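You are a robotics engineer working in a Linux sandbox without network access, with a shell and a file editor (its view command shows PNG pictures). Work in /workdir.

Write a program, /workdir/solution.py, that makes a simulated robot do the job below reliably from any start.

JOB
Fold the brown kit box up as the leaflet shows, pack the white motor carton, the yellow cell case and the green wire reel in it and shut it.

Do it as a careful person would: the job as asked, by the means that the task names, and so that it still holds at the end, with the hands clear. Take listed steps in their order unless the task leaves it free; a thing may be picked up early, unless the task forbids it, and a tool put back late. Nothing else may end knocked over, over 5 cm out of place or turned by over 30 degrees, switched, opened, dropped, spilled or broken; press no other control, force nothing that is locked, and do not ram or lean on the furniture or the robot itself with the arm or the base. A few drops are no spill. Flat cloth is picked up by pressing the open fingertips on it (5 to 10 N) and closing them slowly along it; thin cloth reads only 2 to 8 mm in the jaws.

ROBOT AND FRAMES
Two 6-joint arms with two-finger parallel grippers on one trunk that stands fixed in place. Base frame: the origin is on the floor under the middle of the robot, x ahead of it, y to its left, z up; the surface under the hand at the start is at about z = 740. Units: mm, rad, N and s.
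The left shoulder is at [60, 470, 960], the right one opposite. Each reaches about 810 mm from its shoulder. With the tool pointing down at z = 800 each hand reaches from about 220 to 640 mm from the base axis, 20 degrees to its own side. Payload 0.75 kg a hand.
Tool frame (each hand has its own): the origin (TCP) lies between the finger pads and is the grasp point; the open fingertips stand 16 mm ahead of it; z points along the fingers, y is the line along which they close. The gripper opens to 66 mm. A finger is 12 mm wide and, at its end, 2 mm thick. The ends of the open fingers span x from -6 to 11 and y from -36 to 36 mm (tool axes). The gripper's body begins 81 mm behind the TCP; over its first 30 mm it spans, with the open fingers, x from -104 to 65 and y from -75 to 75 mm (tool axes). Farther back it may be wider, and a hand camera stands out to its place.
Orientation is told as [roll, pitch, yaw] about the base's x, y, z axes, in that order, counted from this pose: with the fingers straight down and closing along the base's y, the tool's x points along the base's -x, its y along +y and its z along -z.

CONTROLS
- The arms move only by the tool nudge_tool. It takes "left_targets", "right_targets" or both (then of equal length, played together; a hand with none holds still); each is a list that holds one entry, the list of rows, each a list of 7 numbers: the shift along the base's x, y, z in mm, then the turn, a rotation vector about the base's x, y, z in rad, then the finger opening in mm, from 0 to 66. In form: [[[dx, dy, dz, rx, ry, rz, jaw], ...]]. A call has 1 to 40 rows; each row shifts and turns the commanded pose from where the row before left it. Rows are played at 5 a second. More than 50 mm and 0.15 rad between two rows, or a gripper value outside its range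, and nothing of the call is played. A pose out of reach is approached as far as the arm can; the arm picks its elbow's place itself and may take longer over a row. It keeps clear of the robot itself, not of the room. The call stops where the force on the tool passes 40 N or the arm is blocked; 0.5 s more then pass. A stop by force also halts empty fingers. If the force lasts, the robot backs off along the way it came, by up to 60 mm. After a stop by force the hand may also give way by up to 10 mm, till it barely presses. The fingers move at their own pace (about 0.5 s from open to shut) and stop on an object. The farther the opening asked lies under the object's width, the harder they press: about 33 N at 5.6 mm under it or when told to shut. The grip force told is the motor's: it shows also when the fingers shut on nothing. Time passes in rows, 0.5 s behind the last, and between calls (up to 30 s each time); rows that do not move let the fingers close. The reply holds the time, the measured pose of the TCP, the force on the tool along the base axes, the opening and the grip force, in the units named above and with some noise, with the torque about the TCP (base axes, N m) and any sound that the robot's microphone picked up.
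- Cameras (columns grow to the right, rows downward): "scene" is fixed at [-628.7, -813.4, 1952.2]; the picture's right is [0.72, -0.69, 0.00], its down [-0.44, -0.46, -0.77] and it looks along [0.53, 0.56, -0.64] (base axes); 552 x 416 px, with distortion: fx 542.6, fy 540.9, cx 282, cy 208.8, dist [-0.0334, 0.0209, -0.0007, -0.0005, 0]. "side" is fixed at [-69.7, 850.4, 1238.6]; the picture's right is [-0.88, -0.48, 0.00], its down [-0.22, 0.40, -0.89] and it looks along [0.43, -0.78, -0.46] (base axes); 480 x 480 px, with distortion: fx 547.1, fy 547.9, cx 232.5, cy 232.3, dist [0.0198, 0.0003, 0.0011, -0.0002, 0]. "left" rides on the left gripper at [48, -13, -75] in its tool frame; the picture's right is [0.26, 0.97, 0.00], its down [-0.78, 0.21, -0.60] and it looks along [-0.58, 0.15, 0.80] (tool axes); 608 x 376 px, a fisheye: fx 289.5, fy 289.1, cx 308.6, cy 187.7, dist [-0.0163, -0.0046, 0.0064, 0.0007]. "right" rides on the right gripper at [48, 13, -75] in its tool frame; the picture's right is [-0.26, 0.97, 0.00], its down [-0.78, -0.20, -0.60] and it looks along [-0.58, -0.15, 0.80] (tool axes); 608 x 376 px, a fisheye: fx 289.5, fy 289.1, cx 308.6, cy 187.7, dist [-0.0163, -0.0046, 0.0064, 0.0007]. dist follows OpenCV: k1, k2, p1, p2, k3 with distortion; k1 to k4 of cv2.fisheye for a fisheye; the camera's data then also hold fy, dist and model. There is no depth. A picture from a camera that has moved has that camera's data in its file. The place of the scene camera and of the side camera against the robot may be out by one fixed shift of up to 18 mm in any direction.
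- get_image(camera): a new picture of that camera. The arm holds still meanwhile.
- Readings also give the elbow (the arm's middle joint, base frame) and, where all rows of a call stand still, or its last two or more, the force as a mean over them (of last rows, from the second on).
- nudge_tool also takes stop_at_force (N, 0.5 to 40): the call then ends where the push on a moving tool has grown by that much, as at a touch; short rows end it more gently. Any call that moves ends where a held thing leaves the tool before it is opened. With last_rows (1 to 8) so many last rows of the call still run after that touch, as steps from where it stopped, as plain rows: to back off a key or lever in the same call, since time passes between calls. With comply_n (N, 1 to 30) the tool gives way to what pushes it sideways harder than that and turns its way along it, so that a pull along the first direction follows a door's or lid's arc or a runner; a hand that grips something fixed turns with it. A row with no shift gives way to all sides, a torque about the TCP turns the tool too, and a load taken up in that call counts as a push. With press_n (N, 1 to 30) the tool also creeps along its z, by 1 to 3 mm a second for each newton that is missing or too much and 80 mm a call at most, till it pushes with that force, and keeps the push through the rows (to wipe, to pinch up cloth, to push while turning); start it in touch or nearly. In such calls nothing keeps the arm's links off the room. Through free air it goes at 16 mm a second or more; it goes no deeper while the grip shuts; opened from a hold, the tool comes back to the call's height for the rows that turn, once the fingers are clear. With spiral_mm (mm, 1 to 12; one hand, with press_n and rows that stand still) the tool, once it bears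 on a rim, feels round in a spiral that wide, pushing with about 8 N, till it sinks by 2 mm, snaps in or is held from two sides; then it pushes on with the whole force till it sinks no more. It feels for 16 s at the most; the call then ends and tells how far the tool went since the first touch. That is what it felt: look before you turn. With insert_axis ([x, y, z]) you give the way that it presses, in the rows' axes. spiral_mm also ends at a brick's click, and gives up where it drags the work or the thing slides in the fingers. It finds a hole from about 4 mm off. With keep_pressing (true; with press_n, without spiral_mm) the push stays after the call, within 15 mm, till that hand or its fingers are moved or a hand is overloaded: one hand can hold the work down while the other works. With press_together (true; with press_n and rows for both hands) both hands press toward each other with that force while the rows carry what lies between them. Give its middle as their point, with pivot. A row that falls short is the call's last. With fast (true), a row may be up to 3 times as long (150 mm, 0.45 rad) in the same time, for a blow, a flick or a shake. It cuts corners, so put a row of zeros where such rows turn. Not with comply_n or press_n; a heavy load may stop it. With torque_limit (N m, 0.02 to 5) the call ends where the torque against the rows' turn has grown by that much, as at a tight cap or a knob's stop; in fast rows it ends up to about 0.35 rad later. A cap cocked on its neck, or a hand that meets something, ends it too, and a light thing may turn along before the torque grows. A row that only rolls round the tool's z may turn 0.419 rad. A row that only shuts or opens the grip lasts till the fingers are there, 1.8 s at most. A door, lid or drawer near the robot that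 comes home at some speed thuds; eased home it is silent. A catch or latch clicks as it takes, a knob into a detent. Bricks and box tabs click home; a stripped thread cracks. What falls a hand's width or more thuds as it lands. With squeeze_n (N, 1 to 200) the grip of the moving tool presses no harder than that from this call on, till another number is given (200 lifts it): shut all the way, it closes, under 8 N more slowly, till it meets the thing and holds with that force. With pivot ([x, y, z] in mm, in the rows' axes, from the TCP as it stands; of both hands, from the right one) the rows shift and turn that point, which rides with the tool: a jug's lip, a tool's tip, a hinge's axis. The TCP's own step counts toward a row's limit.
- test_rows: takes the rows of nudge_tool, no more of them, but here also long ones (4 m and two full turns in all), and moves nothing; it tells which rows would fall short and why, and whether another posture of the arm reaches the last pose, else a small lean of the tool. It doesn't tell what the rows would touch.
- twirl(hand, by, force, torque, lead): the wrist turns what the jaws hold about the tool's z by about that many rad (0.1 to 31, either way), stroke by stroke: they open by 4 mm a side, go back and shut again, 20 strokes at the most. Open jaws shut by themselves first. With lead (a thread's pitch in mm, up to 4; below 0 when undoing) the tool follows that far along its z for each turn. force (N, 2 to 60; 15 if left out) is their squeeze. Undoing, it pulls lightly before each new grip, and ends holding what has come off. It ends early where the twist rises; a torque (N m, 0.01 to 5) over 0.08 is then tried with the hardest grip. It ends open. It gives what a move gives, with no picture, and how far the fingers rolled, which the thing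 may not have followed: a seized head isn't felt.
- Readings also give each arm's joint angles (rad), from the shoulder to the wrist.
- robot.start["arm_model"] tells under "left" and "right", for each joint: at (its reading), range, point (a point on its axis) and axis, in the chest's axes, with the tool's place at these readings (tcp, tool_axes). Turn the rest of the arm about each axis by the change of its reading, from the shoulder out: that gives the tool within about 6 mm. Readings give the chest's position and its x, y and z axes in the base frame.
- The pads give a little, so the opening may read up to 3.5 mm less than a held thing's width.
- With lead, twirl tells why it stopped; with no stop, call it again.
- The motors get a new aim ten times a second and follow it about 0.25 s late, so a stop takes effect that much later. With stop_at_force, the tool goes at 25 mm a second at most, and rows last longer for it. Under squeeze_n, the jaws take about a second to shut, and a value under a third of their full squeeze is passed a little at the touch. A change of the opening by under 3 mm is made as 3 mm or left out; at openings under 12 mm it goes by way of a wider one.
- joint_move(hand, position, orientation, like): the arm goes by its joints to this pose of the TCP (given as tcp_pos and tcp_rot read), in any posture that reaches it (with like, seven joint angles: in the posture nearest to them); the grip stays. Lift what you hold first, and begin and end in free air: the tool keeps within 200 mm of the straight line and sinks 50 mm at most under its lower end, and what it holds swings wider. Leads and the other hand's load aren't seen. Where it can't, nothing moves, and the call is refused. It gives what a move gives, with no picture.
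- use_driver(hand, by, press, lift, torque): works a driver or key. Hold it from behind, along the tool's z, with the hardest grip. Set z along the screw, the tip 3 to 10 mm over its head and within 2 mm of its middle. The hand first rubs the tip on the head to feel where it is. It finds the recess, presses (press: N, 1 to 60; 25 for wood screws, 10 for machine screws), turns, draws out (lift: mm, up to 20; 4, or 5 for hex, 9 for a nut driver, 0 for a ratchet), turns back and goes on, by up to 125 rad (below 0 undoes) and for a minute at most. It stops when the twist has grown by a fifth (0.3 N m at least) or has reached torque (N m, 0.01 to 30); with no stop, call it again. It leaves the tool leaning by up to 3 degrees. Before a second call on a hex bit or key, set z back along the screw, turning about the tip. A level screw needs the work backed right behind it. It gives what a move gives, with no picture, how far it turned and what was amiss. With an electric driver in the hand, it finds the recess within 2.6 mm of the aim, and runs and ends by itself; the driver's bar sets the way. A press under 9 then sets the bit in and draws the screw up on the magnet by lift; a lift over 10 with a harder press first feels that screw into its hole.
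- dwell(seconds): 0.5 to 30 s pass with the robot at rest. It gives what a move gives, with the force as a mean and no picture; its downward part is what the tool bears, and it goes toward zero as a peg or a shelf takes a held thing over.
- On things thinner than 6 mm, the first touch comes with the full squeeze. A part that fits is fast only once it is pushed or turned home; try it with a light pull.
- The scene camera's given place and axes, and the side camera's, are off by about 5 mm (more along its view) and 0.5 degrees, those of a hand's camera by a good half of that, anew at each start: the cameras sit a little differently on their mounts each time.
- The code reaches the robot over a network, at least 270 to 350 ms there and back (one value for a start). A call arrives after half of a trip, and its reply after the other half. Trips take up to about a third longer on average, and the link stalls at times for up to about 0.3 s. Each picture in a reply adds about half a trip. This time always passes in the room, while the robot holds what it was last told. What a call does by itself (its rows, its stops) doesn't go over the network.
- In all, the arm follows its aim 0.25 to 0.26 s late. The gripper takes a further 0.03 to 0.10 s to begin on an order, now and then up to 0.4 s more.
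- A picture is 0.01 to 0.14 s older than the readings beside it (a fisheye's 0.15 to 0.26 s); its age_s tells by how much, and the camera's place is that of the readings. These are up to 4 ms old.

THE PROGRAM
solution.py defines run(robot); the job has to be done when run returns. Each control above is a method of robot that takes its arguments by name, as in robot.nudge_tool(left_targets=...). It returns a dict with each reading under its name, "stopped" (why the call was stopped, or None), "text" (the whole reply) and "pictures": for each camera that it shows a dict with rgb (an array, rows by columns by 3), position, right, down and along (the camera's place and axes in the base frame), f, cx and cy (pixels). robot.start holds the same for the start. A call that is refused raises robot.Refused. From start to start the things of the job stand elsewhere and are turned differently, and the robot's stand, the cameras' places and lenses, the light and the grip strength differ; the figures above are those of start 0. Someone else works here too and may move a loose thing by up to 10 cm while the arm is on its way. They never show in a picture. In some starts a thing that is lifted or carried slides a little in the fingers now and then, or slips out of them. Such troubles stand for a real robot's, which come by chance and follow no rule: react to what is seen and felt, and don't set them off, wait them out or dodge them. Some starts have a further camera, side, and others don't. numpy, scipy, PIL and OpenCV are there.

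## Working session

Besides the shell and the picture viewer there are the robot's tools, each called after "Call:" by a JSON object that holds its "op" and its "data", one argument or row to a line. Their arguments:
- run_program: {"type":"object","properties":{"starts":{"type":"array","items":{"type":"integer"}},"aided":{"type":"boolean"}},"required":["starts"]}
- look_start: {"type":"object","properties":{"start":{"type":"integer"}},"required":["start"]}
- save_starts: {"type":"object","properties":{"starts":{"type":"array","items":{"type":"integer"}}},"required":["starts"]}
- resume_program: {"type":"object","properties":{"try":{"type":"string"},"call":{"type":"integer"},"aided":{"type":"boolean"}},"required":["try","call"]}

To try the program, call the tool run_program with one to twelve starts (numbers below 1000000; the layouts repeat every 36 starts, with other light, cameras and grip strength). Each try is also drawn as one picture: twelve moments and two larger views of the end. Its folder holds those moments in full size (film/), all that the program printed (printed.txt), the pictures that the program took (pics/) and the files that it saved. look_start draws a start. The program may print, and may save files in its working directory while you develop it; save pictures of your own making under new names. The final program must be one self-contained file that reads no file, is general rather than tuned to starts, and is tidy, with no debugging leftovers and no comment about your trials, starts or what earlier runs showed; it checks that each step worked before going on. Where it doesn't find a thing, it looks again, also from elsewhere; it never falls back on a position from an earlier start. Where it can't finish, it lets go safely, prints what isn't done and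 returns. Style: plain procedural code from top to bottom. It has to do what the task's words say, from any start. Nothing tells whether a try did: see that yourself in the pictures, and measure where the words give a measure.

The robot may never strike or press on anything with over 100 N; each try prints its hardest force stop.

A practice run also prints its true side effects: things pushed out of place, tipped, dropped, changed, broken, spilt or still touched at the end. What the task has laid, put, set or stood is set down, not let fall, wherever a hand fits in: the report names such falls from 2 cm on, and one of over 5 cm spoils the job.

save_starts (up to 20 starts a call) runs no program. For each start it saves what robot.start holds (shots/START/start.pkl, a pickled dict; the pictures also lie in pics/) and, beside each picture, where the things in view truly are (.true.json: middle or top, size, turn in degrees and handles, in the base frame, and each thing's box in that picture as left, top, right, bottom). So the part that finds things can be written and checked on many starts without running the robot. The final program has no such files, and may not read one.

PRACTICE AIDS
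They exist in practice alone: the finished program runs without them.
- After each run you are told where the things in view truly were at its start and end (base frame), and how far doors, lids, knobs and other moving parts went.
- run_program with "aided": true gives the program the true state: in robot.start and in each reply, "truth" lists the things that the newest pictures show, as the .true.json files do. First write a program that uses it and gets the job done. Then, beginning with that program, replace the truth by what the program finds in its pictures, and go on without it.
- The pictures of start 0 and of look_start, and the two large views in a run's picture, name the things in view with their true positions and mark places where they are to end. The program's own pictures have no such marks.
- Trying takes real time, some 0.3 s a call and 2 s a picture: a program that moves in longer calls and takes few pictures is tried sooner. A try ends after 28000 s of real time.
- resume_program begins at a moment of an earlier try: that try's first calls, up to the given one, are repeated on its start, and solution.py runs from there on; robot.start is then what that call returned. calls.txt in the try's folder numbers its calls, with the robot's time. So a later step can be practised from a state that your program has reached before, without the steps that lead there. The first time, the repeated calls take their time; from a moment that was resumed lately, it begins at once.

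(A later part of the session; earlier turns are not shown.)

Call:
{"op": "run_program", "data": {
  "starts": [82,83,84,85,86,87,88,89,90,91]
}}

```text
start 82: the program ran to its end; ended at 1353 s after 711 calls; force stops 0; side effects: none; picture: runs/149_start82/film.png
truly, at the start (base frame, mm): brown kit box middle [461.0, 8.0, 741.0], turned 154.0 degrees; white motor carton middle [537.0, 289.0, 755.0], turned 47.0 degrees; brown kit box inside top [460.0, 7.0, 743.0], turned 154.0 degrees; yellow cell case middle [413.0, -428.0, 751.0], turned 173.0 degrees; green wire reel middle [292.0, 293.0, 754.0], turned -179.0 degrees; brown kit box right back ear middle [310.0, -46.0, 741.0], turned to 0.0 degrees (shut 90.0, open 0.0); brown kit box back wall middle [409.0, -96.0, 741.0], turned to -0.0 degrees (shut 90.0, open 0.0); brown kit box right lid wing middle [268.0, -153.0, 741.0], turned to 0.0 degrees (shut 90.0, open 0.0); brown kit box lid middle [360.0, -195.0, 741.0], turned to 0.0 degrees (shut 90.0, open 0.0); brown kit box right side middle [361.0, 58.0, 741.0], turned to 0.0 degrees (shut 90.0, open 0.0); brown kit box left lid wing middle [449.0, -243.0, 741.0], turned to 0.0 degrees (shut 90.0, open 0.0); brown kit box left back ear middle [509.0, -145.0, 741.0], turned to 0.0 degrees (shut 90.0, open 0.0); brown kit box right front ear middle [414.0, 163.0, 741.0], turned to -0.0 degrees (shut 90.0, open 0.0); brown kit box lid flap middle [313.0, -291.0, 741.0], turned to 0.0 degrees (shut 90.0, open 0.0); brown kit box left side middle [561.0, -41.0, 741.0], turned to 0.0 degrees (shut 90.0, open 0.0); brown kit box front wall middle [513.0, 113.0, 741.0], turned to -0.0 degrees (shut 90.0, open 0.0)
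truly, at the end (base frame, mm): brown kit box middle [466.0, 16.0, 741.0], turned 91.0 degrees; white motor carton middle [484.0, 49.0, 758.0], turned 180.0 degrees; brown kit box inside top [465.0, 16.0, 743.0], turned 91.0 degrees; yellow cell case middle [485.0, -18.0, 754.0], turned 1.0 degrees; green wire reel middle [415.0, 14.0, 757.0], turned -149.0 degrees; brown kit box right side middle [465.0, 102.0, 766.0], turned to 90.5 degrees (shut 90.0, open 0.0); brown kit box right lid wing middle [463.0, 98.0, 768.0], turned to 88.0 degrees (shut 90.0, open 0.0); brown kit box left lid wing middle [466.0, -67.0, 768.0], turned to 88.1 degrees (shut 90.0, open 0.0); brown kit box left side middle [468.0, -70.0, 766.0], turned to 91.3 degrees (shut 90.0, open 0.0); brown kit box right back ear middle [377.0, 73.0, 766.0], turned to 89.6 degrees (shut 90.0, open 0.0); brown kit box left back ear middle [379.0, -44.0, 765.0], turned to 89.6 degrees (shut 90.0, open 0.0); brown kit box right front ear middle [554.0, 74.0, 766.0], turned to 89.6 degrees (shut 90.0, open 0.0); brown kit box lid middle [462.0, 16.0, 788.0], turned to 91.8 degrees (shut 90.0, open 0.0); brown kit box left front ear middle [556.0, -39.0, 765.0], turned to 89.6 degrees (shut 90.0, open 0.0); brown kit box back wall middle [375.0, 14.0, 766.0], turned to 90.1 degrees (shut 90.0, open 0.0); brown kit box wall top middle [555.0, 17.0, 791.0], turned to 90.2 degrees (shut 90.0, open 0.0)
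truly, parts that move: brown kit box right back ear turns from 90 (shut) to 0 (open) degrees: 0 at the start, -74.4 to 154.3 on the way, 89.6 at the end; brown kit box back wall turns from 90 (shut) to 0 (open) degrees: -0 at the start, -2.3 to 90.5 on the way, 90.1 at the end; brown kit box right lid wing turns from 90 (shut) to 0 (open) degrees: 0 at the start, 0 to 128.8 on the way, 88 at the end; brown kit box lid turns from 90 (shut) to 0 (open) degrees: 0 at the start, -1.2 to 91.8 on the way, 91.8 at the end; brown kit box right side turns from 90 (shut) to 0 (open) degrees: 0 at the start, 0 to 159.7 on the way, 90.5 at the end; brown kit box left lid wing turns from 90 (shut) to 0 (open) degrees: 0 at the start, 0 to 128.4 on the way, 88.1 at the end; brown kit box left back ear turns from 90 (shut) to 0 (open) degrees: 0 at the start, -73.7 to 155.6 on the way, 89.6 at the end; brown kit box right front ear turns from 90 (shut) to 0 (open) degrees: -0 at the start, -74.4 to 154.7 on the way, 89.6 at the end
moving the motor carton aside: the motor carton is not in the fingers
The box is folded, packed and shut.

start 83: the program ran to its end; ended at 1271 s after 634 calls; force stops 0; side effects: none; picture: runs/149_start83/film.png
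truly, at the start (base frame, mm): brown kit box middle [456.0, 160.0, 741.0], turned 179.0 degrees; white motor carton middle [634.0, 448.0, 755.0], turned -137.0 degrees; brown kit box inside top [456.0, 158.0, 743.0], turned 179.0 degrees; yellow cell case middle [437.0, -360.0, 751.0], turned -99.0 degrees; green wire reel middle [503.0, 499.0, 754.0], turned -91.0 degrees; brown kit box right back ear middle [343.0, 46.0, 741.0], turned to 0.0 degrees (shut 90.0, open 0.0); brown kit box right lid wing middle [351.0, -69.0, 741.0], turned to 0.0 degrees (shut 90.0, open 0.0); brown kit box right side middle [345.0, 162.0, 741.0], turned to 0.0 degrees (shut 90.0, open 0.0); brown kit box back wall middle [454.0, 44.0, 741.0], turned to -0.0 degrees (shut 90.0, open 0.0); brown kit box lid middle [452.0, -67.0, 741.0], turned to 0.0 degrees (shut 90.0, open 0.0); brown kit box lid flap middle [450.0, -174.0, 741.0], turned to 0.0 degrees (shut 90.0, open 0.0); brown kit box inner wall middle [459.0, 332.0, 741.0], turned to 0.0 degrees (shut 90.0, open 0.0); brown kit box wall top middle [458.0, 304.0, 741.0], turned to -0.0 degrees (shut 90.0, open 0.0); brown kit box right front ear middle [347.0, 279.0, 741.0], turned to -0.0 degrees (shut 90.0, open 0.0); brown kit box left back ear middle [565.0, 43.0, 741.0], turned to 0.0 degrees (shut 90.0, open 0.0); brown kit box left lid wing middle [553.0, -72.0, 741.0], turned to 0.0 degrees (shut 90.0, open 0.0)
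truly, at the end (base frame, mm): brown kit box middle [453.0, 21.0, 741.0], turned 89.0 degrees; white motor carton middle [467.0, 55.0, 758.0], turned 180.0 degrees; brown kit box inside top [451.0, 21.0, 743.0], turned 89.0 degrees; yellow cell case middle [470.0, -13.0, 754.0], turned 179.0 degrees; green wire reel middle [397.0, 25.0, 757.0], turned -91.0 degrees; brown kit box right lid wing middle [451.0, 104.0, 768.0], turned to 87.9 degrees (shut 90.0, open 0.0); brown kit box right side middle [454.0, 107.0, 766.0], turned to 90.4 degrees (shut 90.0, open 0.0); brown kit box left lid wing middle [450.0, -62.0, 768.0], turned to 88.1 degrees (shut 90.0, open 0.0); brown kit box left side middle [452.0, -65.0, 766.0], turned to 91.3 degrees (shut 90.0, open 0.0); brown kit box right back ear middle [365.0, 81.0, 766.0], turned to 89.6 degrees (shut 90.0, open 0.0); brown kit box left back ear middle [364.0, -37.0, 765.0], turned to 89.6 degrees (shut 90.0, open 0.0); brown kit box right front ear middle [542.0, 77.0, 766.0], turned to 89.6 degrees (shut 90.0, open 0.0); brown kit box lid middle [448.0, 21.0, 788.0], turned to 91.8 degrees (shut 90.0, open 0.0); brown kit box left front ear middle [541.0, -37.0, 765.0], turned to 89.6 degrees (shut 90.0, open 0.0); brown kit box back wall middle [361.0, 22.0, 766.0], turned to 90.0 degrees (shut 90.0, open 0.0); brown kit box wall top middle [541.0, 20.0, 791.0], turned to 90.0 degrees (shut 90.0, open 0.0)
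truly, parts that move: brown kit box right back ear turns from 90 (shut) to 0 (open) degrees: 0 at the start, -75.2 to 154.2 on the way, 89.6 at the end; brown kit box right lid wing turns from 90 (shut) to 0 (open) degrees: 0 at the start, 0 to 129.8 on the way, 87.9 at the end; brown kit box right side turns from 90 (shut) to 0 (open) degrees: 0 at the start, 0 to 159.9 on the way, 90.4 at the end; brown kit box back wall turns from 90 (shut) to 0 (open) degrees: -0 at the start, -2.3 to 90.5 on the way, 90 at the end; brown kit box lid turns from 90 (shut) to 0 (open) degrees: 0 at the start, -1.2 to 91.9 on the way, 91.8 at the end; brown kit box lid flap turns from 90 (shut) to 0 (open) degrees: 0 at the start, 0 to 167 on the way, 96.5 at the end; brown kit box inner wall turns from 90 (shut) to 0 (open) degrees: 0 at the start, 0 to 140 on the way, 89.2 at the end; brown kit box wall top turns from 90 (shut) to 0 (open) degrees: -0 at the start, -0 to 93.4 on the way, 90 at the end
folding the side+ panel: the side+ panel slipped from the fingers
The box is folded, packed and shut.

start 84: the program ran to its end; ended at 1243 s after 650 calls; force stops 0; side effects: none; picture: runs/149_start84/film.png
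truly, at the start (base frame, mm): brown kit box middle [484.0, 14.0, 741.0], turned 177.0 degrees; white motor carton middle [549.0, 335.0, 755.0], turned 42.0 degrees; brown kit box inside top [484.0, 13.0, 743.0], turned 177.0 degrees; yellow cell case middle [427.0, -408.0, 751.0], turned 103.0 degrees; green wire reel middle [350.0, 328.0, 754.0], turned -59.0 degrees; brown kit box right back ear middle [367.0, -95.0, 741.0], turned to 0.0 degrees (shut 90.0, open 0.0); brown kit box right side middle [373.0, 20.0, 741.0], turned to 0.0 degrees (shut 90.0, open 0.0); brown kit box back wall middle [478.0, -102.0, 741.0], turned to -0.0 degrees (shut 90.0, open 0.0); brown kit box right lid wing middle [371.0, -211.0, 741.0], turned to 0.0 degrees (shut 90.0, open 0.0); brown kit box right front ear middle [380.0, 137.0, 741.0], turned to -0.0 degrees (shut 90.0, open 0.0); brown kit box lid middle [472.0, -213.0, 741.0], turned to 0.0 degrees (shut 90.0, open 0.0); brown kit box inner wall middle [494.0, 186.0, 741.0], turned to 0.0 degrees (shut 90.0, open 0.0); brown kit box wall top middle [492.0, 158.0, 741.0], turned to -0.0 degrees (shut 90.0, open 0.0); brown kit box front wall middle [491.0, 130.0, 741.0], turned to -0.0 degrees (shut 90.0, open 0.0); brown kit box left back ear middle [589.0, -107.0, 741.0], turned to 0.0 degrees (shut 90.0, open 0.0); brown kit box left side middle [595.0, 8.0, 741.0], turned to 0.0 degrees (shut 90.0, open 0.0)
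truly, at the end (base frame, mm): brown kit box middle [455.0, 12.0, 741.0], turned 91.0 degrees; white motor carton middle [476.0, 43.0, 758.0], turned -179.0 degrees; brown kit box inside top [453.0, 12.0, 743.0], turned 91.0 degrees; yellow cell case middle [473.0, -19.0, 754.0], turned -178.0 degrees; green wire reel middle [401.0, 11.0, 757.0], turned -42.0 degrees; brown kit box right side middle [453.0, 99.0, 766.0], turned to 90.3 degrees (shut 90.0, open 0.0); brown kit box right lid wing middle [451.0, 95.0, 768.0], turned to 87.9 degrees (shut 90.0, open 0.0); brown kit box left side middle [457.0, -74.0, 766.0], turned to 91.3 degrees (shut 90.0, open 0.0); brown kit box left lid wing middle [455.0, -70.0, 768.0], turned to 88.1 degrees (shut 90.0, open 0.0); brown kit box right back ear middle [365.0, 69.0, 766.0], turned to 89.7 degrees (shut 90.0, open 0.0); brown kit box left back ear middle [368.0, -48.0, 765.0], turned to 89.7 degrees (shut 90.0, open 0.0); brown kit box right front ear middle [542.0, 71.0, 766.0], turned to 89.6 degrees (shut 90.0, open 0.0); brown kit box lid middle [450.0, 12.0, 787.0], turned to 91.9 degrees (shut 90.0, open 0.0); brown kit box left front ear middle [545.0, -42.0, 765.0], turned to 89.6 degrees (shut 90.0, open 0.0); brown kit box back wall middle [363.0, 10.0, 766.0], turned to 90.1 degrees (shut 90.0, open 0.0); brown kit box wall top middle [544.0, 14.0, 791.0], turned to 86.9 degrees (shut 90.0, open 0.0)
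truly, parts that move: brown kit box right back ear turns from 90 (shut) to 0 (open) degrees: 0 at the start, -72 to 154.3 on the way, 89.7 at the end; brown kit box right side turns from 90 (shut) to 0 (open) degrees: 0 at the start, 0 to 159 on the way, 90.3 at the end; brown kit box back wall turns from 90 (shut) to 0 (open) degrees: -0 at the start, -2.2 to 90.5 on the way, 90.1 at the end; brown kit box right lid wing turns from 90 (shut) to 0 (open) degrees: 0 at the start, 0 to 129.6 on the way, 87.9 at the end; brown kit box right front ear turns from 90 (shut) to 0 (open) degrees: -0 at the start, -72.1 to 154.4 on the way, 89.6 at the end; brown kit box lid turns from 90 (shut) to 0 (open) degrees: 0 at the start, -1.2 to 91.9 on the way, 91.9 at the end; brown kit box inner wall turns from 90 (shut) to 0 (open) degrees: 0 at the start, 0 to 137.7 on the way, 92.3 at the end; brown kit box wall top turns from 90 (shut) to 0 (open) degrees: -0 at the start, -0.1 to 89.7 on the way, 86.9 at the end
moving the motor carton aside: the motor carton is not in the fingers
The box is folded, packed and shut.

start 85: the program ran to its end; ended at 1312 s after 680 calls; force stops 0; side effects: none; picture: runs/149_start85/film.png
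truly, at the start (base frame, mm): brown kit box middle [424.0, -4.0, 741.0], turned 172.0 degrees; white motor carton middle [397.0, 407.0, 755.0], turned -170.0 degrees; brown kit box inside top [424.0, -6.0, 743.0], turned 172.0 degrees; yellow cell case middle [402.0, -403.0, 751.0], turned 171.0 degrees; green wire reel middle [285.0, 298.0, 754.0], turned -109.0 degrees; brown kit box right front ear middle [330.0, 127.0, 741.0], turned to -0.0 degrees (shut 90.0, open 0.0); brown kit box inner wall middle [447.0, 166.0, 741.0], turned to 0.0 degrees (shut 90.0, open 0.0); brown kit box wall top middle [443.0, 139.0, 741.0], turned to -0.0 degrees (shut 90.0, open 0.0); brown kit box front wall middle [440.0, 111.0, 741.0], turned to -0.0 degrees (shut 90.0, open 0.0); brown kit box right back ear middle [299.0, -105.0, 741.0], turned to 0.0 degrees (shut 90.0, open 0.0); brown kit box right side middle [314.0, 10.0, 741.0], turned to 0.0 degrees (shut 90.0, open 0.0); brown kit box left front ear middle [550.0, 98.0, 741.0], turned to -0.0 degrees (shut 90.0, open 0.0); brown kit box right lid wing middle [294.0, -220.0, 741.0], turned to 0.0 degrees (shut 90.0, open 0.0); brown kit box back wall middle [409.0, -120.0, 741.0], turned to -0.0 degrees (shut 90.0, open 0.0); brown kit box lid middle [395.0, -230.0, 741.0], turned to 0.0 degrees (shut 90.0, open 0.0); brown kit box left side middle [535.0, -19.0, 741.0], turned to 0.0 degrees (shut 90.0, open 0.0)
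truly, at the end (base frame, mm): brown kit box middle [454.0, 21.0, 741.0], turned 91.0 degrees; white motor carton middle [471.0, 54.0, 758.0], turned 1.0 degrees; brown kit box inside top [453.0, 21.0, 743.0], turned 91.0 degrees; yellow cell case middle [474.0, -10.0, 754.0], turned 0.0 degrees; green wire reel middle [401.0, 21.0, 757.0], turned -78.0 degrees; brown kit box right side middle [453.0, 108.0, 766.0], turned to 90.2 degrees (shut 90.0, open 0.0); brown kit box right lid wing middle [451.0, 104.0, 768.0], turned to 87.9 degrees (shut 90.0, open 0.0); brown kit box left side middle [456.0, -64.0, 766.0], turned to 91.3 degrees (shut 90.0, open 0.0); brown kit box left lid wing middle [454.0, -61.0, 768.0], turned to 88.1 degrees (shut 90.0, open 0.0); brown kit box right back ear middle [365.0, 79.0, 766.0], turned to 89.6 degrees (shut 90.0, open 0.0); brown kit box left back ear middle [367.0, -39.0, 765.0], turned to 89.6 degrees (shut 90.0, open 0.0); brown kit box right front ear middle [542.0, 80.0, 766.0], turned to 89.6 degrees (shut 90.0, open 0.0); brown kit box lid middle [450.0, 21.0, 787.0], turned to 91.9 degrees (shut 90.0, open 0.0); brown kit box left front ear middle [544.0, -34.0, 765.0], turned to 89.6 degrees (shut 90.0, open 0.0); brown kit box back wall middle [363.0, 20.0, 766.0], turned to 90.1 degrees (shut 90.0, open 0.0); brown kit box wall top middle [543.0, 23.0, 791.0], turned to 90.4 degrees (shut 90.0, open 0.0)
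truly, parts that move: brown kit box right front ear turns from 90 (shut) to 0 (open) degrees: -0 at the start, -75.3 to 154.2 on the way, 89.6 at the end; brown kit box inner wall turns from 90 (shut) to 0 (open) degrees: 0 at the start, 0 to 138.9 on the way, 88.8 at the end; brown kit box wall top turns from 90 (shut) to 0 (open) degrees: -0 at the start, -0.1 to 94.7 on the way, 90.4 at the end; brown kit box front wall turns from 90 (shut) to 0 (open) degrees: -0 at the start, -8.2 to 90.7 on the way, 89.4 at the end; brown kit box right back ear turns from 90 (shut) to 0 (open) degrees: 0 at the start, -75.3 to 153.5 on the way, 89.6 at the end; brown kit box right side turns from 90 (shut) to 0 (open) degrees: 0 at the start, 0 to 160 on the way, 90.2 at the end; brown kit box left front ear turns from 90 (shut) to 0 (open) degrees: -0 at the start, -76.8 to 155.5 on the way, 89.6 at the end; brown kit box right lid wing turns from 90 (shut) to 0 (open) degrees: 0 at the start, 0 to 129.4 on the way, 87.9 at the end
folding the side+ panel: the side+ panel slipped from the fingers
The box is folded, packed and shut.

start 86: the program ran to its end; ended at 1232 s after 645 calls; force stops 0; side effects: none; picture: runs/149_start86/film.png
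truly, at the start (base frame, mm): brown kit box middle [398.0, -18.0, 741.0], turned 173.0 degrees; white motor carton middle [512.0, 276.0, 755.0], turned -154.0 degrees; brown kit box inside top [398.0, -20.0, 743.0], turned 173.0 degrees; yellow cell case middle [334.0, -409.0, 751.0], turned -22.0 degrees; green wire reel middle [361.0, 366.0, 754.0], turned 20.0 degrees; brown kit box back wall middle [385.0, -133.0, 741.0], turned to -0.0 degrees (shut 90.0, open 0.0); brown kit box right back ear middle [274.0, -120.0, 741.0], turned to 0.0 degrees (shut 90.0, open 0.0); brown kit box lid middle [372.0, -244.0, 741.0], turned to 0.0 degrees (shut 90.0, open 0.0); brown kit box right lid wing middle [271.0, -235.0, 741.0], turned to 0.0 degrees (shut 90.0, open 0.0); brown kit box right side middle [288.0, -5.0, 741.0], turned to 0.0 degrees (shut 90.0, open 0.0); brown kit box left back ear middle [495.0, -146.0, 741.0], turned to 0.0 degrees (shut 90.0, open 0.0); brown kit box right front ear middle [301.0, 111.0, 741.0], turned to -0.0 degrees (shut 90.0, open 0.0); brown kit box inner wall middle [418.0, 153.0, 741.0], turned to 0.0 degrees (shut 90.0, open 0.0); brown kit box left lid wing middle [472.0, -259.0, 741.0], turned to 0.0 degrees (shut 90.0, open 0.0); brown kit box wall top middle [415.0, 125.0, 741.0], turned to -0.0 degrees (shut 90.0, open 0.0); brown kit box front wall middle [411.0, 98.0, 741.0], turned to -0.0 degrees (shut 90.0, open 0.0)
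truly, at the end (base frame, mm): brown kit box middle [471.0, 15.0, 741.0], turned 91.0 degrees; white motor carton middle [488.0, 46.0, 758.0], turned -180.0 degrees; brown kit box inside top [469.0, 15.0, 743.0], turned 91.0 degrees; yellow cell case middle [487.0, -18.0, 754.0], turned -180.0 degrees; green wire reel middle [417.0, 16.0, 757.0], turned 36.0 degrees; brown kit box right lid wing middle [468.0, 98.0, 769.0], turned to 88.0 degrees (shut 90.0, open 0.0); brown kit box right side middle [470.0, 101.0, 766.0], turned to 90.5 degrees (shut 90.0, open 0.0); brown kit box left lid wing middle [470.0, -68.0, 769.0], turned to 88.1 degrees (shut 90.0, open 0.0); brown kit box left side middle [472.0, -71.0, 766.0], turned to 91.2 degrees (shut 90.0, open 0.0); brown kit box right back ear middle [382.0, 73.0, 766.0], turned to 89.6 degrees (shut 90.0, open 0.0); brown kit box left back ear middle [383.0, -44.0, 765.0], turned to 89.6 degrees (shut 90.0, open 0.0); brown kit box right front ear middle [559.0, 73.0, 766.0], turned to 89.6 degrees (shut 90.0, open 0.0); box leaflet middle [707.0, -140.0, 873.0], turned -93.0 degrees; brown kit box lid middle [466.0, 15.0, 788.0], turned to 91.7 degrees (shut 90.0, open 0.0); brown kit box left front ear middle [560.0, -41.0, 765.0], turned to 89.6 degrees (shut 90.0, open 0.0); brown kit box back wall middle [380.0, 14.0, 766.0], turned to 89.9 degrees (shut 90.0, open 0.0)
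truly, parts that move: brown kit box back wall turns from 90 (shut) to 0 (open) degrees: -0 at the start, -2.2 to 90.5 on the way, 89.9 at the end; brown kit box right back ear turns from 90 (shut) to 0 (open) degrees: 0 at the start, -72.6 to 154.2 on the way, 89.6 at the end; brown kit box lid turns from 90 (shut) to 0 (open) degrees: 0 at the start, -1.1 to 92 on the way, 91.7 at the end; brown kit box right lid wing turns from 90 (shut) to 0 (open) degrees: 0 at the start, 0 to 128.8 on the way, 88 at the end; brown kit box right side turns from 90 (shut) to 0 (open) degrees: 0 at the start, 0 to 159.1 on the way, 90.5 at the end; brown kit box left back ear turns from 90 (shut) to 0 (open) degrees: 0 at the start, -72 to 154.8 on the way, 89.6 at the end; brown kit box right front ear turns from 90 (shut) to 0 (open) degrees: -0 at the start, -72.6 to 154.7 on the way, 89.6 at the end; brown kit box inner wall turns from 90 (shut) to 0 (open) degrees: 0 at the start, 0 to 139.7 on the way, 88.8 at the end
The box is folded, packed and shut.

start 87: the program ran to its end; ended at 1245 s after 629 calls; force stops 0; side effects: none; picture: runs/149_start87/film.png
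truly, at the start (base frame, mm): brown kit box middle [447.0, 88.0, 741.0], turned 151.0 degrees; white motor carton middle [394.0, 409.0, 755.0], turned 170.0 degrees; brown kit box inside top [446.0, 86.0, 743.0], turned 151.0 degrees; yellow cell case middle [354.0, -367.0, 751.0], turned -137.0 degrees; green wire reel middle [368.0, 298.0, 754.0], turned -73.0 degrees; brown kit box right front ear middle [407.0, 244.0, 741.0], turned to -0.0 degrees (shut 90.0, open 0.0); brown kit box wall top middle [517.0, 213.0, 741.0], turned to -0.0 degrees (shut 90.0, open 0.0); brown kit box inner wall middle [530.0, 237.0, 741.0], turned to 0.0 degrees (shut 90.0, open 0.0); brown kit box front wall middle [503.0, 189.0, 741.0], turned to -0.0 degrees (shut 90.0, open 0.0); brown kit box right side middle [349.0, 142.0, 741.0], turned to 0.0 degrees (shut 90.0, open 0.0); brown kit box right lid wing middle [246.0, -64.0, 741.0], turned to 0.0 degrees (shut 90.0, open 0.0); brown kit box lid middle [336.0, -111.0, 741.0], turned to 0.0 degrees (shut 90.0, open 0.0); brown kit box right back ear middle [293.0, 41.0, 741.0], turned to 0.0 degrees (shut 90.0, open 0.0); brown kit box back wall middle [390.0, -14.0, 741.0], turned to -0.0 degrees (shut 90.0, open 0.0); brown kit box lid flap middle [284.0, -204.0, 741.0], turned to 0.0 degrees (shut 90.0, open 0.0); brown kit box left front ear middle [601.0, 136.0, 741.0], turned to -0.0 degrees (shut 90.0, open 0.0)
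truly, at the end (base frame, mm): brown kit box middle [461.0, 15.0, 741.0], turned 91.0 degrees; white motor carton middle [477.0, 48.0, 758.0], turned 0.0 degrees; brown kit box inside top [460.0, 15.0, 743.0], turned 91.0 degrees; yellow cell case middle [479.0, -16.0, 754.0], turned 1.0 degrees; green wire reel middle [407.0, 15.0, 757.0], turned -27.0 degrees; brown kit box right side middle [459.0, 102.0, 766.0], turned to 90.2 degrees (shut 90.0, open 0.0); brown kit box right lid wing middle [457.0, 98.0, 768.0], turned to 87.9 degrees (shut 90.0, open 0.0); brown kit box left side middle [463.0, -71.0, 766.0], turned to 91.3 degrees (shut 90.0, open 0.0); brown kit box left lid wing middle [461.0, -67.0, 768.0], turned to 88.1 degrees (shut 90.0, open 0.0); brown kit box right back ear middle [372.0, 72.0, 766.0], turned to 89.7 degrees (shut 90.0, open 0.0); brown kit box left back ear middle [374.0, -45.0, 765.0], turned to 89.7 degrees (shut 90.0, open 0.0); brown kit box right front ear middle [548.0, 74.0, 766.0], turned to 89.6 degrees (shut 90.0, open 0.0); brown kit box lid middle [457.0, 15.0, 787.0], turned to 91.8 degrees (shut 90.0, open 0.0); brown kit box left front ear middle [551.0, -39.0, 765.0], turned to 89.6 degrees (shut 90.0, open 0.0); brown kit box back wall middle [370.0, 13.0, 766.0], turned to 90.2 degrees (shut 90.0, open 0.0); brown kit box wall top middle [550.0, 17.0, 791.0], turned to 89.8 degrees (shut 90.0, open 0.0)
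truly, parts that move: brown kit box right front ear turns from 90 (shut) to 0 (open) degrees: -0 at the start, -63.1 to 154.2 on the way, 89.6 at the end; brown kit box wall top turns from 90 (shut) to 0 (open) degrees: -0 at the start, -0 to 93.8 on the way, 89.8 at the end; brown kit box inner wall turns from 90 (shut) to 0 (open) degrees: 0 at the start, 0 to 137.9 on the way, 89.4 at the end; brown kit box front wall turns from 90 (shut) to 0 (open) degrees: -0 at the start, -7.6 to 90.7 on the way, 89.4 at the end; brown kit box right side turns from 90 (shut) to 0 (open) degrees: 0 at the start, 0 to 156.2 on the way, 90.2 at the end; brown kit box right lid wing turns from 90 (shut) to 0 (open) degrees: 0 at the start, 0 to 129.3 on the way, 87.9 at the end; brown kit box lid turns from 90 (shut) to 0 (open) degrees: 0 at the start, -1.2 to 91.9 on the way, 91.8 at the end; brown kit box right back ear turns from 90 (shut) to 0 (open) degrees: 0 at the start, -63.1 to 154.4 on the way, 89.7 at the end
The box is folded, packed and shut.

start 88: the program ran to its end; ended at 1223 s after 631 calls; force stops 0; side effects: none; picture: runs/149_start88/film.png
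truly, at the start (base frame, mm): brown kit box middle [477.0, 27.0, 741.0], turned -178.0 degrees; white motor carton middle [307.0, 267.0, 755.0], turned 98.0 degrees; brown kit box inside top [477.0, 25.0, 743.0], turned -178.0 degrees; yellow cell case middle [330.0, -466.0, 751.0], turned 97.0 degrees; green wire reel middle [425.0, 260.0, 754.0], turned 21.0 degrees; brown kit box right back ear middle [369.0, -92.0, 741.0], turned to 0.0 degrees (shut 90.0, open 0.0); brown kit box right lid wing middle [383.0, -207.0, 741.0], turned to 0.0 degrees (shut 90.0, open 0.0); brown kit box right side middle [366.0, 23.0, 741.0], turned to 0.0 degrees (shut 90.0, open 0.0); brown kit box back wall middle [480.0, -90.0, 741.0], turned to -0.0 degrees (shut 90.0, open 0.0); brown kit box lid middle [484.0, -201.0, 741.0], turned to 0.0 degrees (shut 90.0, open 0.0); brown kit box right front ear middle [362.0, 141.0, 741.0], turned to -0.0 degrees (shut 90.0, open 0.0); brown kit box wall top middle [473.0, 171.0, 741.0], turned to -0.0 degrees (shut 90.0, open 0.0); brown kit box inner wall middle [472.0, 198.0, 741.0], turned to 0.0 degrees (shut 90.0, open 0.0); brown kit box front wall middle [473.0, 143.0, 741.0], turned to -0.0 degrees (shut 90.0, open 0.0); brown kit box left back ear middle [591.0, -86.0, 741.0], turned to 0.0 degrees (shut 90.0, open 0.0); brown kit box lid flap middle [487.0, -307.0, 741.0], turned to 0.0 degrees (shut 90.0, open 0.0)
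truly, at the end (base frame, mm): brown kit box middle [459.0, 19.0, 741.0], turned 91.0 degrees; white motor carton middle [471.0, 52.0, 758.0], turned 2.0 degrees; brown kit box inside top [457.0, 19.0, 743.0], turned 91.0 degrees; yellow cell case middle [475.0, -11.0, 754.0], turned 1.0 degrees; green wire reel middle [402.0, 20.0, 757.0], turned 67.0 degrees; brown kit box right side middle [457.0, 106.0, 766.0], turned to 90.2 degrees (shut 90.0, open 0.0); brown kit box right lid wing middle [455.0, 102.0, 768.0], turned to 87.9 degrees (shut 90.0, open 0.0); brown kit box left side middle [461.0, -67.0, 766.0], turned to 91.3 degrees (shut 90.0, open 0.0); brown kit box left lid wing middle [458.0, -63.0, 768.0], turned to 88.1 degrees (shut 90.0, open 0.0); brown kit box right back ear middle [369.0, 76.0, 766.0], turned to 89.7 degrees (shut 90.0, open 0.0); brown kit box left back ear middle [372.0, -41.0, 765.0], turned to 89.7 degrees (shut 90.0, open 0.0); brown kit box right front ear middle [546.0, 78.0, 766.0], turned to 89.6 degrees (shut 90.0, open 0.0); brown kit box lid middle [454.0, 19.0, 787.0], turned to 91.9 degrees (shut 90.0, open 0.0); brown kit box left front ear middle [549.0, -35.0, 765.0], turned to 89.6 degrees (shut 90.0, open 0.0); brown kit box back wall middle [368.0, 17.0, 766.0], turned to 90.2 degrees (shut 90.0, open 0.0); brown kit box wall top middle [548.0, 21.0, 791.0], turned to 84.9 degrees (shut 90.0, open 0.0)
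truly, parts that move: brown kit box right back ear turns from 90 (shut) to 0 (open) degrees: 0 at the start, -74.7 to 155.1 on the way, 89.7 at the end; brown kit box right lid wing turns from 90 (shut) to 0 (open) degrees: 0 at the start, 0 to 129.4 on the way, 87.9 at the end; brown kit box right side turns from 90 (shut) to 0 (open) degrees: 0 at the start, 0 to 159.8 on the way, 90.2 at the end; brown kit box back wall turns from 90 (shut) to 0 (open) degrees: -0 at the start, -2.3 to 90.5 on the way, 90.2 at the end; brown kit box lid turns from 90 (shut) to 0 (open) degrees: 0 at the start, -1.2 to 91.9 on the way, 91.9 at the end; brown kit box right front ear turns from 90 (shut) to 0 (open) degrees: -0 at the start, -74.7 to 154.7 on the way, 89.6 at the end; brown kit box wall top turns from 90 (shut) to 0 (open) degrees: -0 at the start, -0 to 84.9 on the way, 84.9 at the end; brown kit box inner wall turns from 90 (shut) to 0 (open) degrees: 0 at the start, 0 to 137.1 on the way, 94.3 at the end
The box is folded, packed and shut.

start 89: the program ran to its end; ended at 1230 s after 612 calls; force stops 0; side effects: none; picture: runs/149_start89/film.png
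truly, at the start (base frame, mm): brown kit box middle [399.0, 87.0, 741.0], turned 161.0 degrees; white motor carton middle [550.0, 373.0, 755.0], turned -135.0 degrees; brown kit box inside top [398.0, 85.0, 743.0], turned 161.0 degrees; yellow cell case middle [480.0, -291.0, 751.0], turned -75.0 degrees; green wire reel middle [351.0, 408.0, 754.0], turned 50.0 degrees; brown kit box right back ear middle [256.0, 13.0, 741.0], turned to 0.0 degrees (shut 90.0, open 0.0); brown kit box back wall middle [361.0, -23.0, 741.0], turned to -0.0 degrees (shut 90.0, open 0.0); brown kit box right front ear middle [331.0, 234.0, 741.0], turned to -0.0 degrees (shut 90.0, open 0.0); brown kit box right lid wing middle [229.0, -99.0, 741.0], turned to 0.0 degrees (shut 90.0, open 0.0); brown kit box lid middle [326.0, -128.0, 741.0], turned to 0.0 degrees (shut 90.0, open 0.0); brown kit box right side middle [294.0, 123.0, 741.0], turned to 0.0 degrees (shut 90.0, open 0.0); brown kit box wall top middle [445.0, 224.0, 741.0], turned to -0.0 degrees (shut 90.0, open 0.0); brown kit box front wall middle [436.0, 197.0, 741.0], turned to -0.0 degrees (shut 90.0, open 0.0); brown kit box inner wall middle [454.0, 250.0, 741.0], turned to 0.0 degrees (shut 90.0, open 0.0); brown kit box left back ear middle [467.0, -58.0, 741.0], turned to 0.0 degrees (shut 90.0, open 0.0); brown kit box left lid wing middle [420.0, -164.0, 741.0], turned to 0.0 degrees (shut 90.0, open 0.0)
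truly, at the end (base frame, mm): brown kit box middle [463.0, 14.0, 741.0], turned 90.0 degrees; white motor carton middle [481.0, 48.0, 758.0], turned 1.0 degrees; brown kit box inside top [461.0, 14.0, 743.0], turned 90.0 degrees; yellow cell case middle [481.0, -18.0, 754.0], turned -179.0 degrees; green wire reel middle [409.0, 16.0, 757.0], turned 66.0 degrees; brown kit box right side middle [462.0, 101.0, 766.0], turned to 90.6 degrees (shut 90.0, open 0.0); brown kit box right lid wing middle [460.0, 97.0, 768.0], turned to 88.0 degrees (shut 90.0, open 0.0); brown kit box left side middle [463.0, -72.0, 766.0], turned to 91.3 degrees (shut 90.0, open 0.0); brown kit box left lid wing middle [461.0, -68.0, 768.0], turned to 88.1 degrees (shut 90.0, open 0.0); brown kit box right back ear middle [374.0, 73.0, 766.0], turned to 89.7 degrees (shut 90.0, open 0.0); brown kit box left back ear middle [375.0, -45.0, 765.0], turned to 89.7 degrees (shut 90.0, open 0.0); brown kit box right front ear middle [551.0, 72.0, 766.0], turned to 89.6 degrees (shut 90.0, open 0.0); brown kit box lid middle [458.0, 14.0, 788.0], turned to 91.8 degrees (shut 90.0, open 0.0); brown kit box left front ear middle [551.0, -42.0, 765.0], turned to 89.6 degrees (shut 90.0, open 0.0); brown kit box back wall middle [371.0, 14.0, 766.0], turned to 90.1 degrees (shut 90.0, open 0.0); brown kit box wall top middle [551.0, 15.0, 790.0], turned to 90.7 degrees (shut 90.0, open 0.0)
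truly, parts that move: brown kit box right back ear turns from 90 (shut) to 0 (open) degrees: 0 at the start, -72.2 to 154.2 on the way, 89.7 at the end; brown kit box back wall turns from 90 (shut) to 0 (open) degrees: -0 at the start, -2.2 to 90.5 on the way, 90.1 at the end; brown kit box right front ear turns from 90 (shut) to 0 (open) degrees: -0 at the start, -72.3 to 154.5 on the way, 89.6 at the end; brown kit box right lid wing turns from 90 (shut) to 0 (open) degrees: 0 at the start, 0 to 128.8 on the way, 88 at the end; brown kit box lid turns from 90 (shut) to 0 (open) degrees: 0 at the start, -1.1 to 91.8 on the way, 91.8 at the end; brown kit box right side turns from 90 (shut) to 0 (open) degrees: 0 at the start, 0 to 159 on the way, 90.6 at the end; brown kit box wall top turns from 90 (shut) to 0 (open) degrees: -0 at the start, -0 to 93 on the way, 90.7 at the end; brown kit box front wall turns from 90 (shut) to 0 (open) degrees: -0 at the start, -5.7 to 90.7 on the way, 89.4 at the end
The box is folded, packed and shut.

start 90: the program ran to its end; ended at 1294 s after 648 calls; force stops 0; side effects: none; picture: runs/149_start90/film.png
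truly, at the start (base frame, mm): brown kit box middle [417.0, 59.0, 741.0], turned 147.0 degrees; white motor carton middle [590.0, 256.0, 755.0], turned 127.0 degrees; brown kit box inside top [416.0, 58.0, 743.0], turned 147.0 degrees; yellow cell case middle [433.0, -475.0, 751.0], turned 100.0 degrees; green wire reel middle [323.0, 306.0, 754.0], turned 72.0 degrees; brown kit box right front ear middle [389.0, 218.0, 741.0], turned to -0.0 degrees (shut 90.0, open 0.0); brown kit box right side middle [324.0, 120.0, 741.0], turned to 0.0 degrees (shut 90.0, open 0.0); brown kit box front wall middle [481.0, 156.0, 741.0], turned to -0.0 degrees (shut 90.0, open 0.0); brown kit box wall top middle [496.0, 180.0, 741.0], turned to -0.0 degrees (shut 90.0, open 0.0); brown kit box back wall middle [353.0, -38.0, 741.0], turned to -0.0 degrees (shut 90.0, open 0.0); brown kit box lid middle [292.0, -131.0, 741.0], turned to 0.0 degrees (shut 90.0, open 0.0); brown kit box inner wall middle [511.0, 203.0, 741.0], turned to 0.0 degrees (shut 90.0, open 0.0); brown kit box left lid wing middle [375.0, -189.0, 741.0], turned to 0.0 degrees (shut 90.0, open 0.0); brown kit box left back ear middle [446.0, -98.0, 741.0], turned to 0.0 degrees (shut 90.0, open 0.0); brown kit box right lid wing middle [206.0, -78.0, 741.0], turned to 0.0 degrees (shut 90.0, open 0.0); brown kit box right back ear middle [261.0, 23.0, 741.0], turned to 0.0 degrees (shut 90.0, open 0.0)
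truly, at the end (base frame, mm): brown kit box middle [463.0, 14.0, 741.0], turned 90.0 degrees; white motor carton middle [478.0, 46.0, 758.0], turned 0.0 degrees; brown kit box inside top [461.0, 14.0, 743.0], turned 90.0 degrees; yellow cell case middle [479.0, -19.0, 754.0], turned -180.0 degrees; green wire reel middle [409.0, 14.0, 757.0], turned 87.0 degrees; brown kit box right lid wing middle [460.0, 97.0, 769.0], turned to 88.0 degrees (shut 90.0, open 0.0); brown kit box right side middle [463.0, 100.0, 766.0], turned to 90.5 degrees (shut 90.0, open 0.0); brown kit box left lid wing middle [461.0, -69.0, 769.0], turned to 88.1 degrees (shut 90.0, open 0.0); brown kit box left side middle [463.0, -72.0, 766.0], turned to 91.3 degrees (shut 90.0, open 0.0); brown kit box right back ear middle [374.0, 72.0, 766.0], turned to 89.6 degrees (shut 90.0, open 0.0); brown kit box left back ear middle [375.0, -45.0, 765.0], turned to 89.6 degrees (shut 90.0, open 0.0); brown kit box right front ear middle [551.0, 71.0, 766.0], turned to 89.6 degrees (shut 90.0, open 0.0); brown kit box lid middle [458.0, 14.0, 788.0], turned to 91.7 degrees (shut 90.0, open 0.0); brown kit box left front ear middle [551.0, -43.0, 765.0], turned to 89.6 degrees (shut 90.0, open 0.0); brown kit box back wall middle [371.0, 14.0, 766.0], turned to 89.9 degrees (shut 90.0, open 0.0); brown kit box wall top middle [551.0, 14.0, 791.0], turned to 89.8 degrees (shut 90.0, open 0.0)
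truly, parts that move: brown kit box right front ear turns from 90 (shut) to 0 (open) degrees: -0 at the start, -74.2 to 155.3 on the way, 89.6 at the end; brown kit box right side turns from 90 (shut) to 0 (open) degrees: 0 at the start, 0 to 159.6 on the way, 90.5 at the end; brown kit box front wall turns from 90 (shut) to 0 (open) degrees: -0 at the start, -9.2 to 90.7 on the way, 89.4 at the end; brown kit box wall top turns from 90 (shut) to 0 (open) degrees: -0 at the start, -0.1 to 94.1 on the way, 89.8 at the end; brown kit box back wall turns from 90 (shut) to 0 (open) degrees: -0 at the start, -2.2 to 90.5 on the way, 89.9 at the end; brown kit box lid turns from 90 (shut) to 0 (open) degrees: 0 at the start, -1.2 to 91.8 on the way, 91.7 at the end; brown kit box inner wall turns from 90 (shut) to 0 (open) degrees: 0 at the start, 0 to 139.3 on the way, 89.4 at the end; brown kit box left lid wing turns from 90 (shut) to 0 (open) degrees: 0 at the start, 0 to 128.6 on the way, 88.1 at the end
The box is folded, packed and shut.

start 91: the program ran to its end; ended at 1265 s after 633 calls; force stops 0; side effects: none; picture: runs/149_start91/film.png
truly, at the start (base frame, mm): brown kit box middle [347.0, 132.0, 741.0], turned -177.0 degrees; white motor carton middle [327.0, 372.0, 755.0], turned 163.0 degrees; brown kit box inside top [347.0, 130.0, 743.0], turned -177.0 degrees; yellow cell case middle [319.0, -289.0, 751.0], turned 30.0 degrees; green wire reel middle [346.0, 499.0, 754.0], turned 62.0 degrees; brown kit box right back ear middle [241.0, 11.0, 741.0], turned to 0.0 degrees (shut 90.0, open 0.0); brown kit box back wall middle [352.0, 16.0, 741.0], turned to -0.0 degrees (shut 90.0, open 0.0); brown kit box right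 side middle [236.0, 126.0, 741.0], turned to 0.0 degrees (shut 90.0, open 0.0); brown kit box right lid wing middle [257.0, -103.0, 741.0], turned to 0.0 degrees (shut 90.0, open 0.0); brown kit box lid middle [358.0, -95.0, 741.0], turned to 0.0 degrees (shut 90.0, open 0.0); brown kit box left back ear middle [463.0, 22.0, 741.0], turned to 0.0 degrees (shut 90.0, open 0.0); brown kit box left lid wing middle [459.0, -94.0, 741.0], turned to 0.0 degrees (shut 90.0, open 0.0); brown kit box inner wall middle [339.0, 303.0, 741.0], turned to 0.0 degrees (shut 90.0, open 0.0); brown kit box left side middle [458.0, 137.0, 741.0], turned to 0.0 degrees (shut 90.0, open 0.0); brown kit box wall top middle [340.0, 276.0, 741.0], turned to -0.0 degrees (shut 90.0, open 0.0); brown kit box lid flap middle [363.0, -202.0, 741.0], turned to 0.0 degrees (shut 90.0, open 0.0)
truly, at the end (base frame, mm): brown kit box middle [460.0, 17.0, 741.0], turned 92.0 degrees; white motor carton middle [475.0, 49.0, 758.0], turned 2.0 degrees; brown kit box inside top [459.0, 17.0, 743.0], turned 92.0 degrees; yellow cell case middle [476.0, -16.0, 754.0], turned -178.0 degrees; green wire reel middle [406.0, 16.0, 757.0], turned 63.0 degrees; brown kit box right side middle [458.0, 103.0, 766.0], turned to 90.4 degrees (shut 90.0, open 0.0); brown kit box right lid wing middle [456.0, 100.0, 768.0], turned to 87.9 degrees (shut 90.0, open 0.0); brown kit box left lid wing middle [460.0, -66.0, 768.0], turned to 88.1 degrees (shut 90.0, open 0.0); brown kit box left side middle [463.0, -69.0, 766.0], turned to 91.3 degrees (shut 90.0, open 0.0); brown kit box right back ear middle [370.0, 73.0, 766.0], turned to 89.6 degrees (shut 90.0, open 0.0); brown kit box left back ear middle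 [374.0, -44.0, 765.0], turned to 89.6 degrees (shut 90.0, open 0.0); brown kit box right front ear middle [547.0, 77.0, 766.0], turned to 89.6 degrees (shut 90.0, open 0.0); brown kit box lid middle [455.0, 17.0, 788.0], turned to 92.0 degrees (shut 90.0, open 0.0); brown kit box left front ear middle [550.0, -37.0, 765.0], turned to 89.6 degrees (shut 90.0, open 0.0); brown kit box back wall middle [369.0, 15.0, 766.0], turned to 89.9 degrees (shut 90.0, open 0.0); brown kit box wall top middle [549.0, 19.0, 791.0], turned to 87.1 degrees (shut 90.0, open 0.0)
truly, parts that move: brown kit box right back ear turns from 90 (shut) to 0 (open) degrees: 0 at the start, -74.1 to 154.6 on the way, 89.6 at the end; brown kit box back wall turns from 90 (shut) to 0 (open) degrees: -0 at the start, -2.2 to 90.5 on the way, 89.9 at the end; brown kit box right side turns from 90 (shut) to 0 (open) degrees: 0 at the start, 0 to 159.6 on the way, 90.4 at the end; brown kit box right lid wing turns from 90 (shut) to 0 (open) degrees: 0 at the start, 0 to 129.5 on the way, 87.9 at the end; brown kit box lid turns from 90 (shut) to 0 (open) degrees: 0 at the start, -1.1 to 92 on the way, 92 at the end; brown kit box left back ear turns from 90 (shut) to 0 (open) degrees: 0 at the start, -74.4 to 155.2 on the way, 89.6 at the end; brown kit box left lid wing turns from 90 (shut) to 0 (open) degrees: 0 at the start, 0 to 128.7 on the way, 88.1 at the end; brown kit box inner wall turns from 90 (shut) to 0 (open) degrees: 0 at the start, 0 to 139 on the way, 92 at the end
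The box is folded, packed and shut.
```

```bash
cd /workdir; cp cand_149.py good_149.py; cmp solution.py good_149.py && echo same; ls runs/149_start88 runs/149_start88/film | head -40
```

```text
same
runs/149_start88:
calls.txt
film
film.png
pics
printed.txt
solution.py

runs/149_start88/film:
00_0s.png
01_49s.png
02_91s.png
03_143s.png
04_202s.png
05_287s.png
06_401s.png
07_568s.png
08_782s.png
09_923s.png
10_1082s.png
11_1223s.png
```

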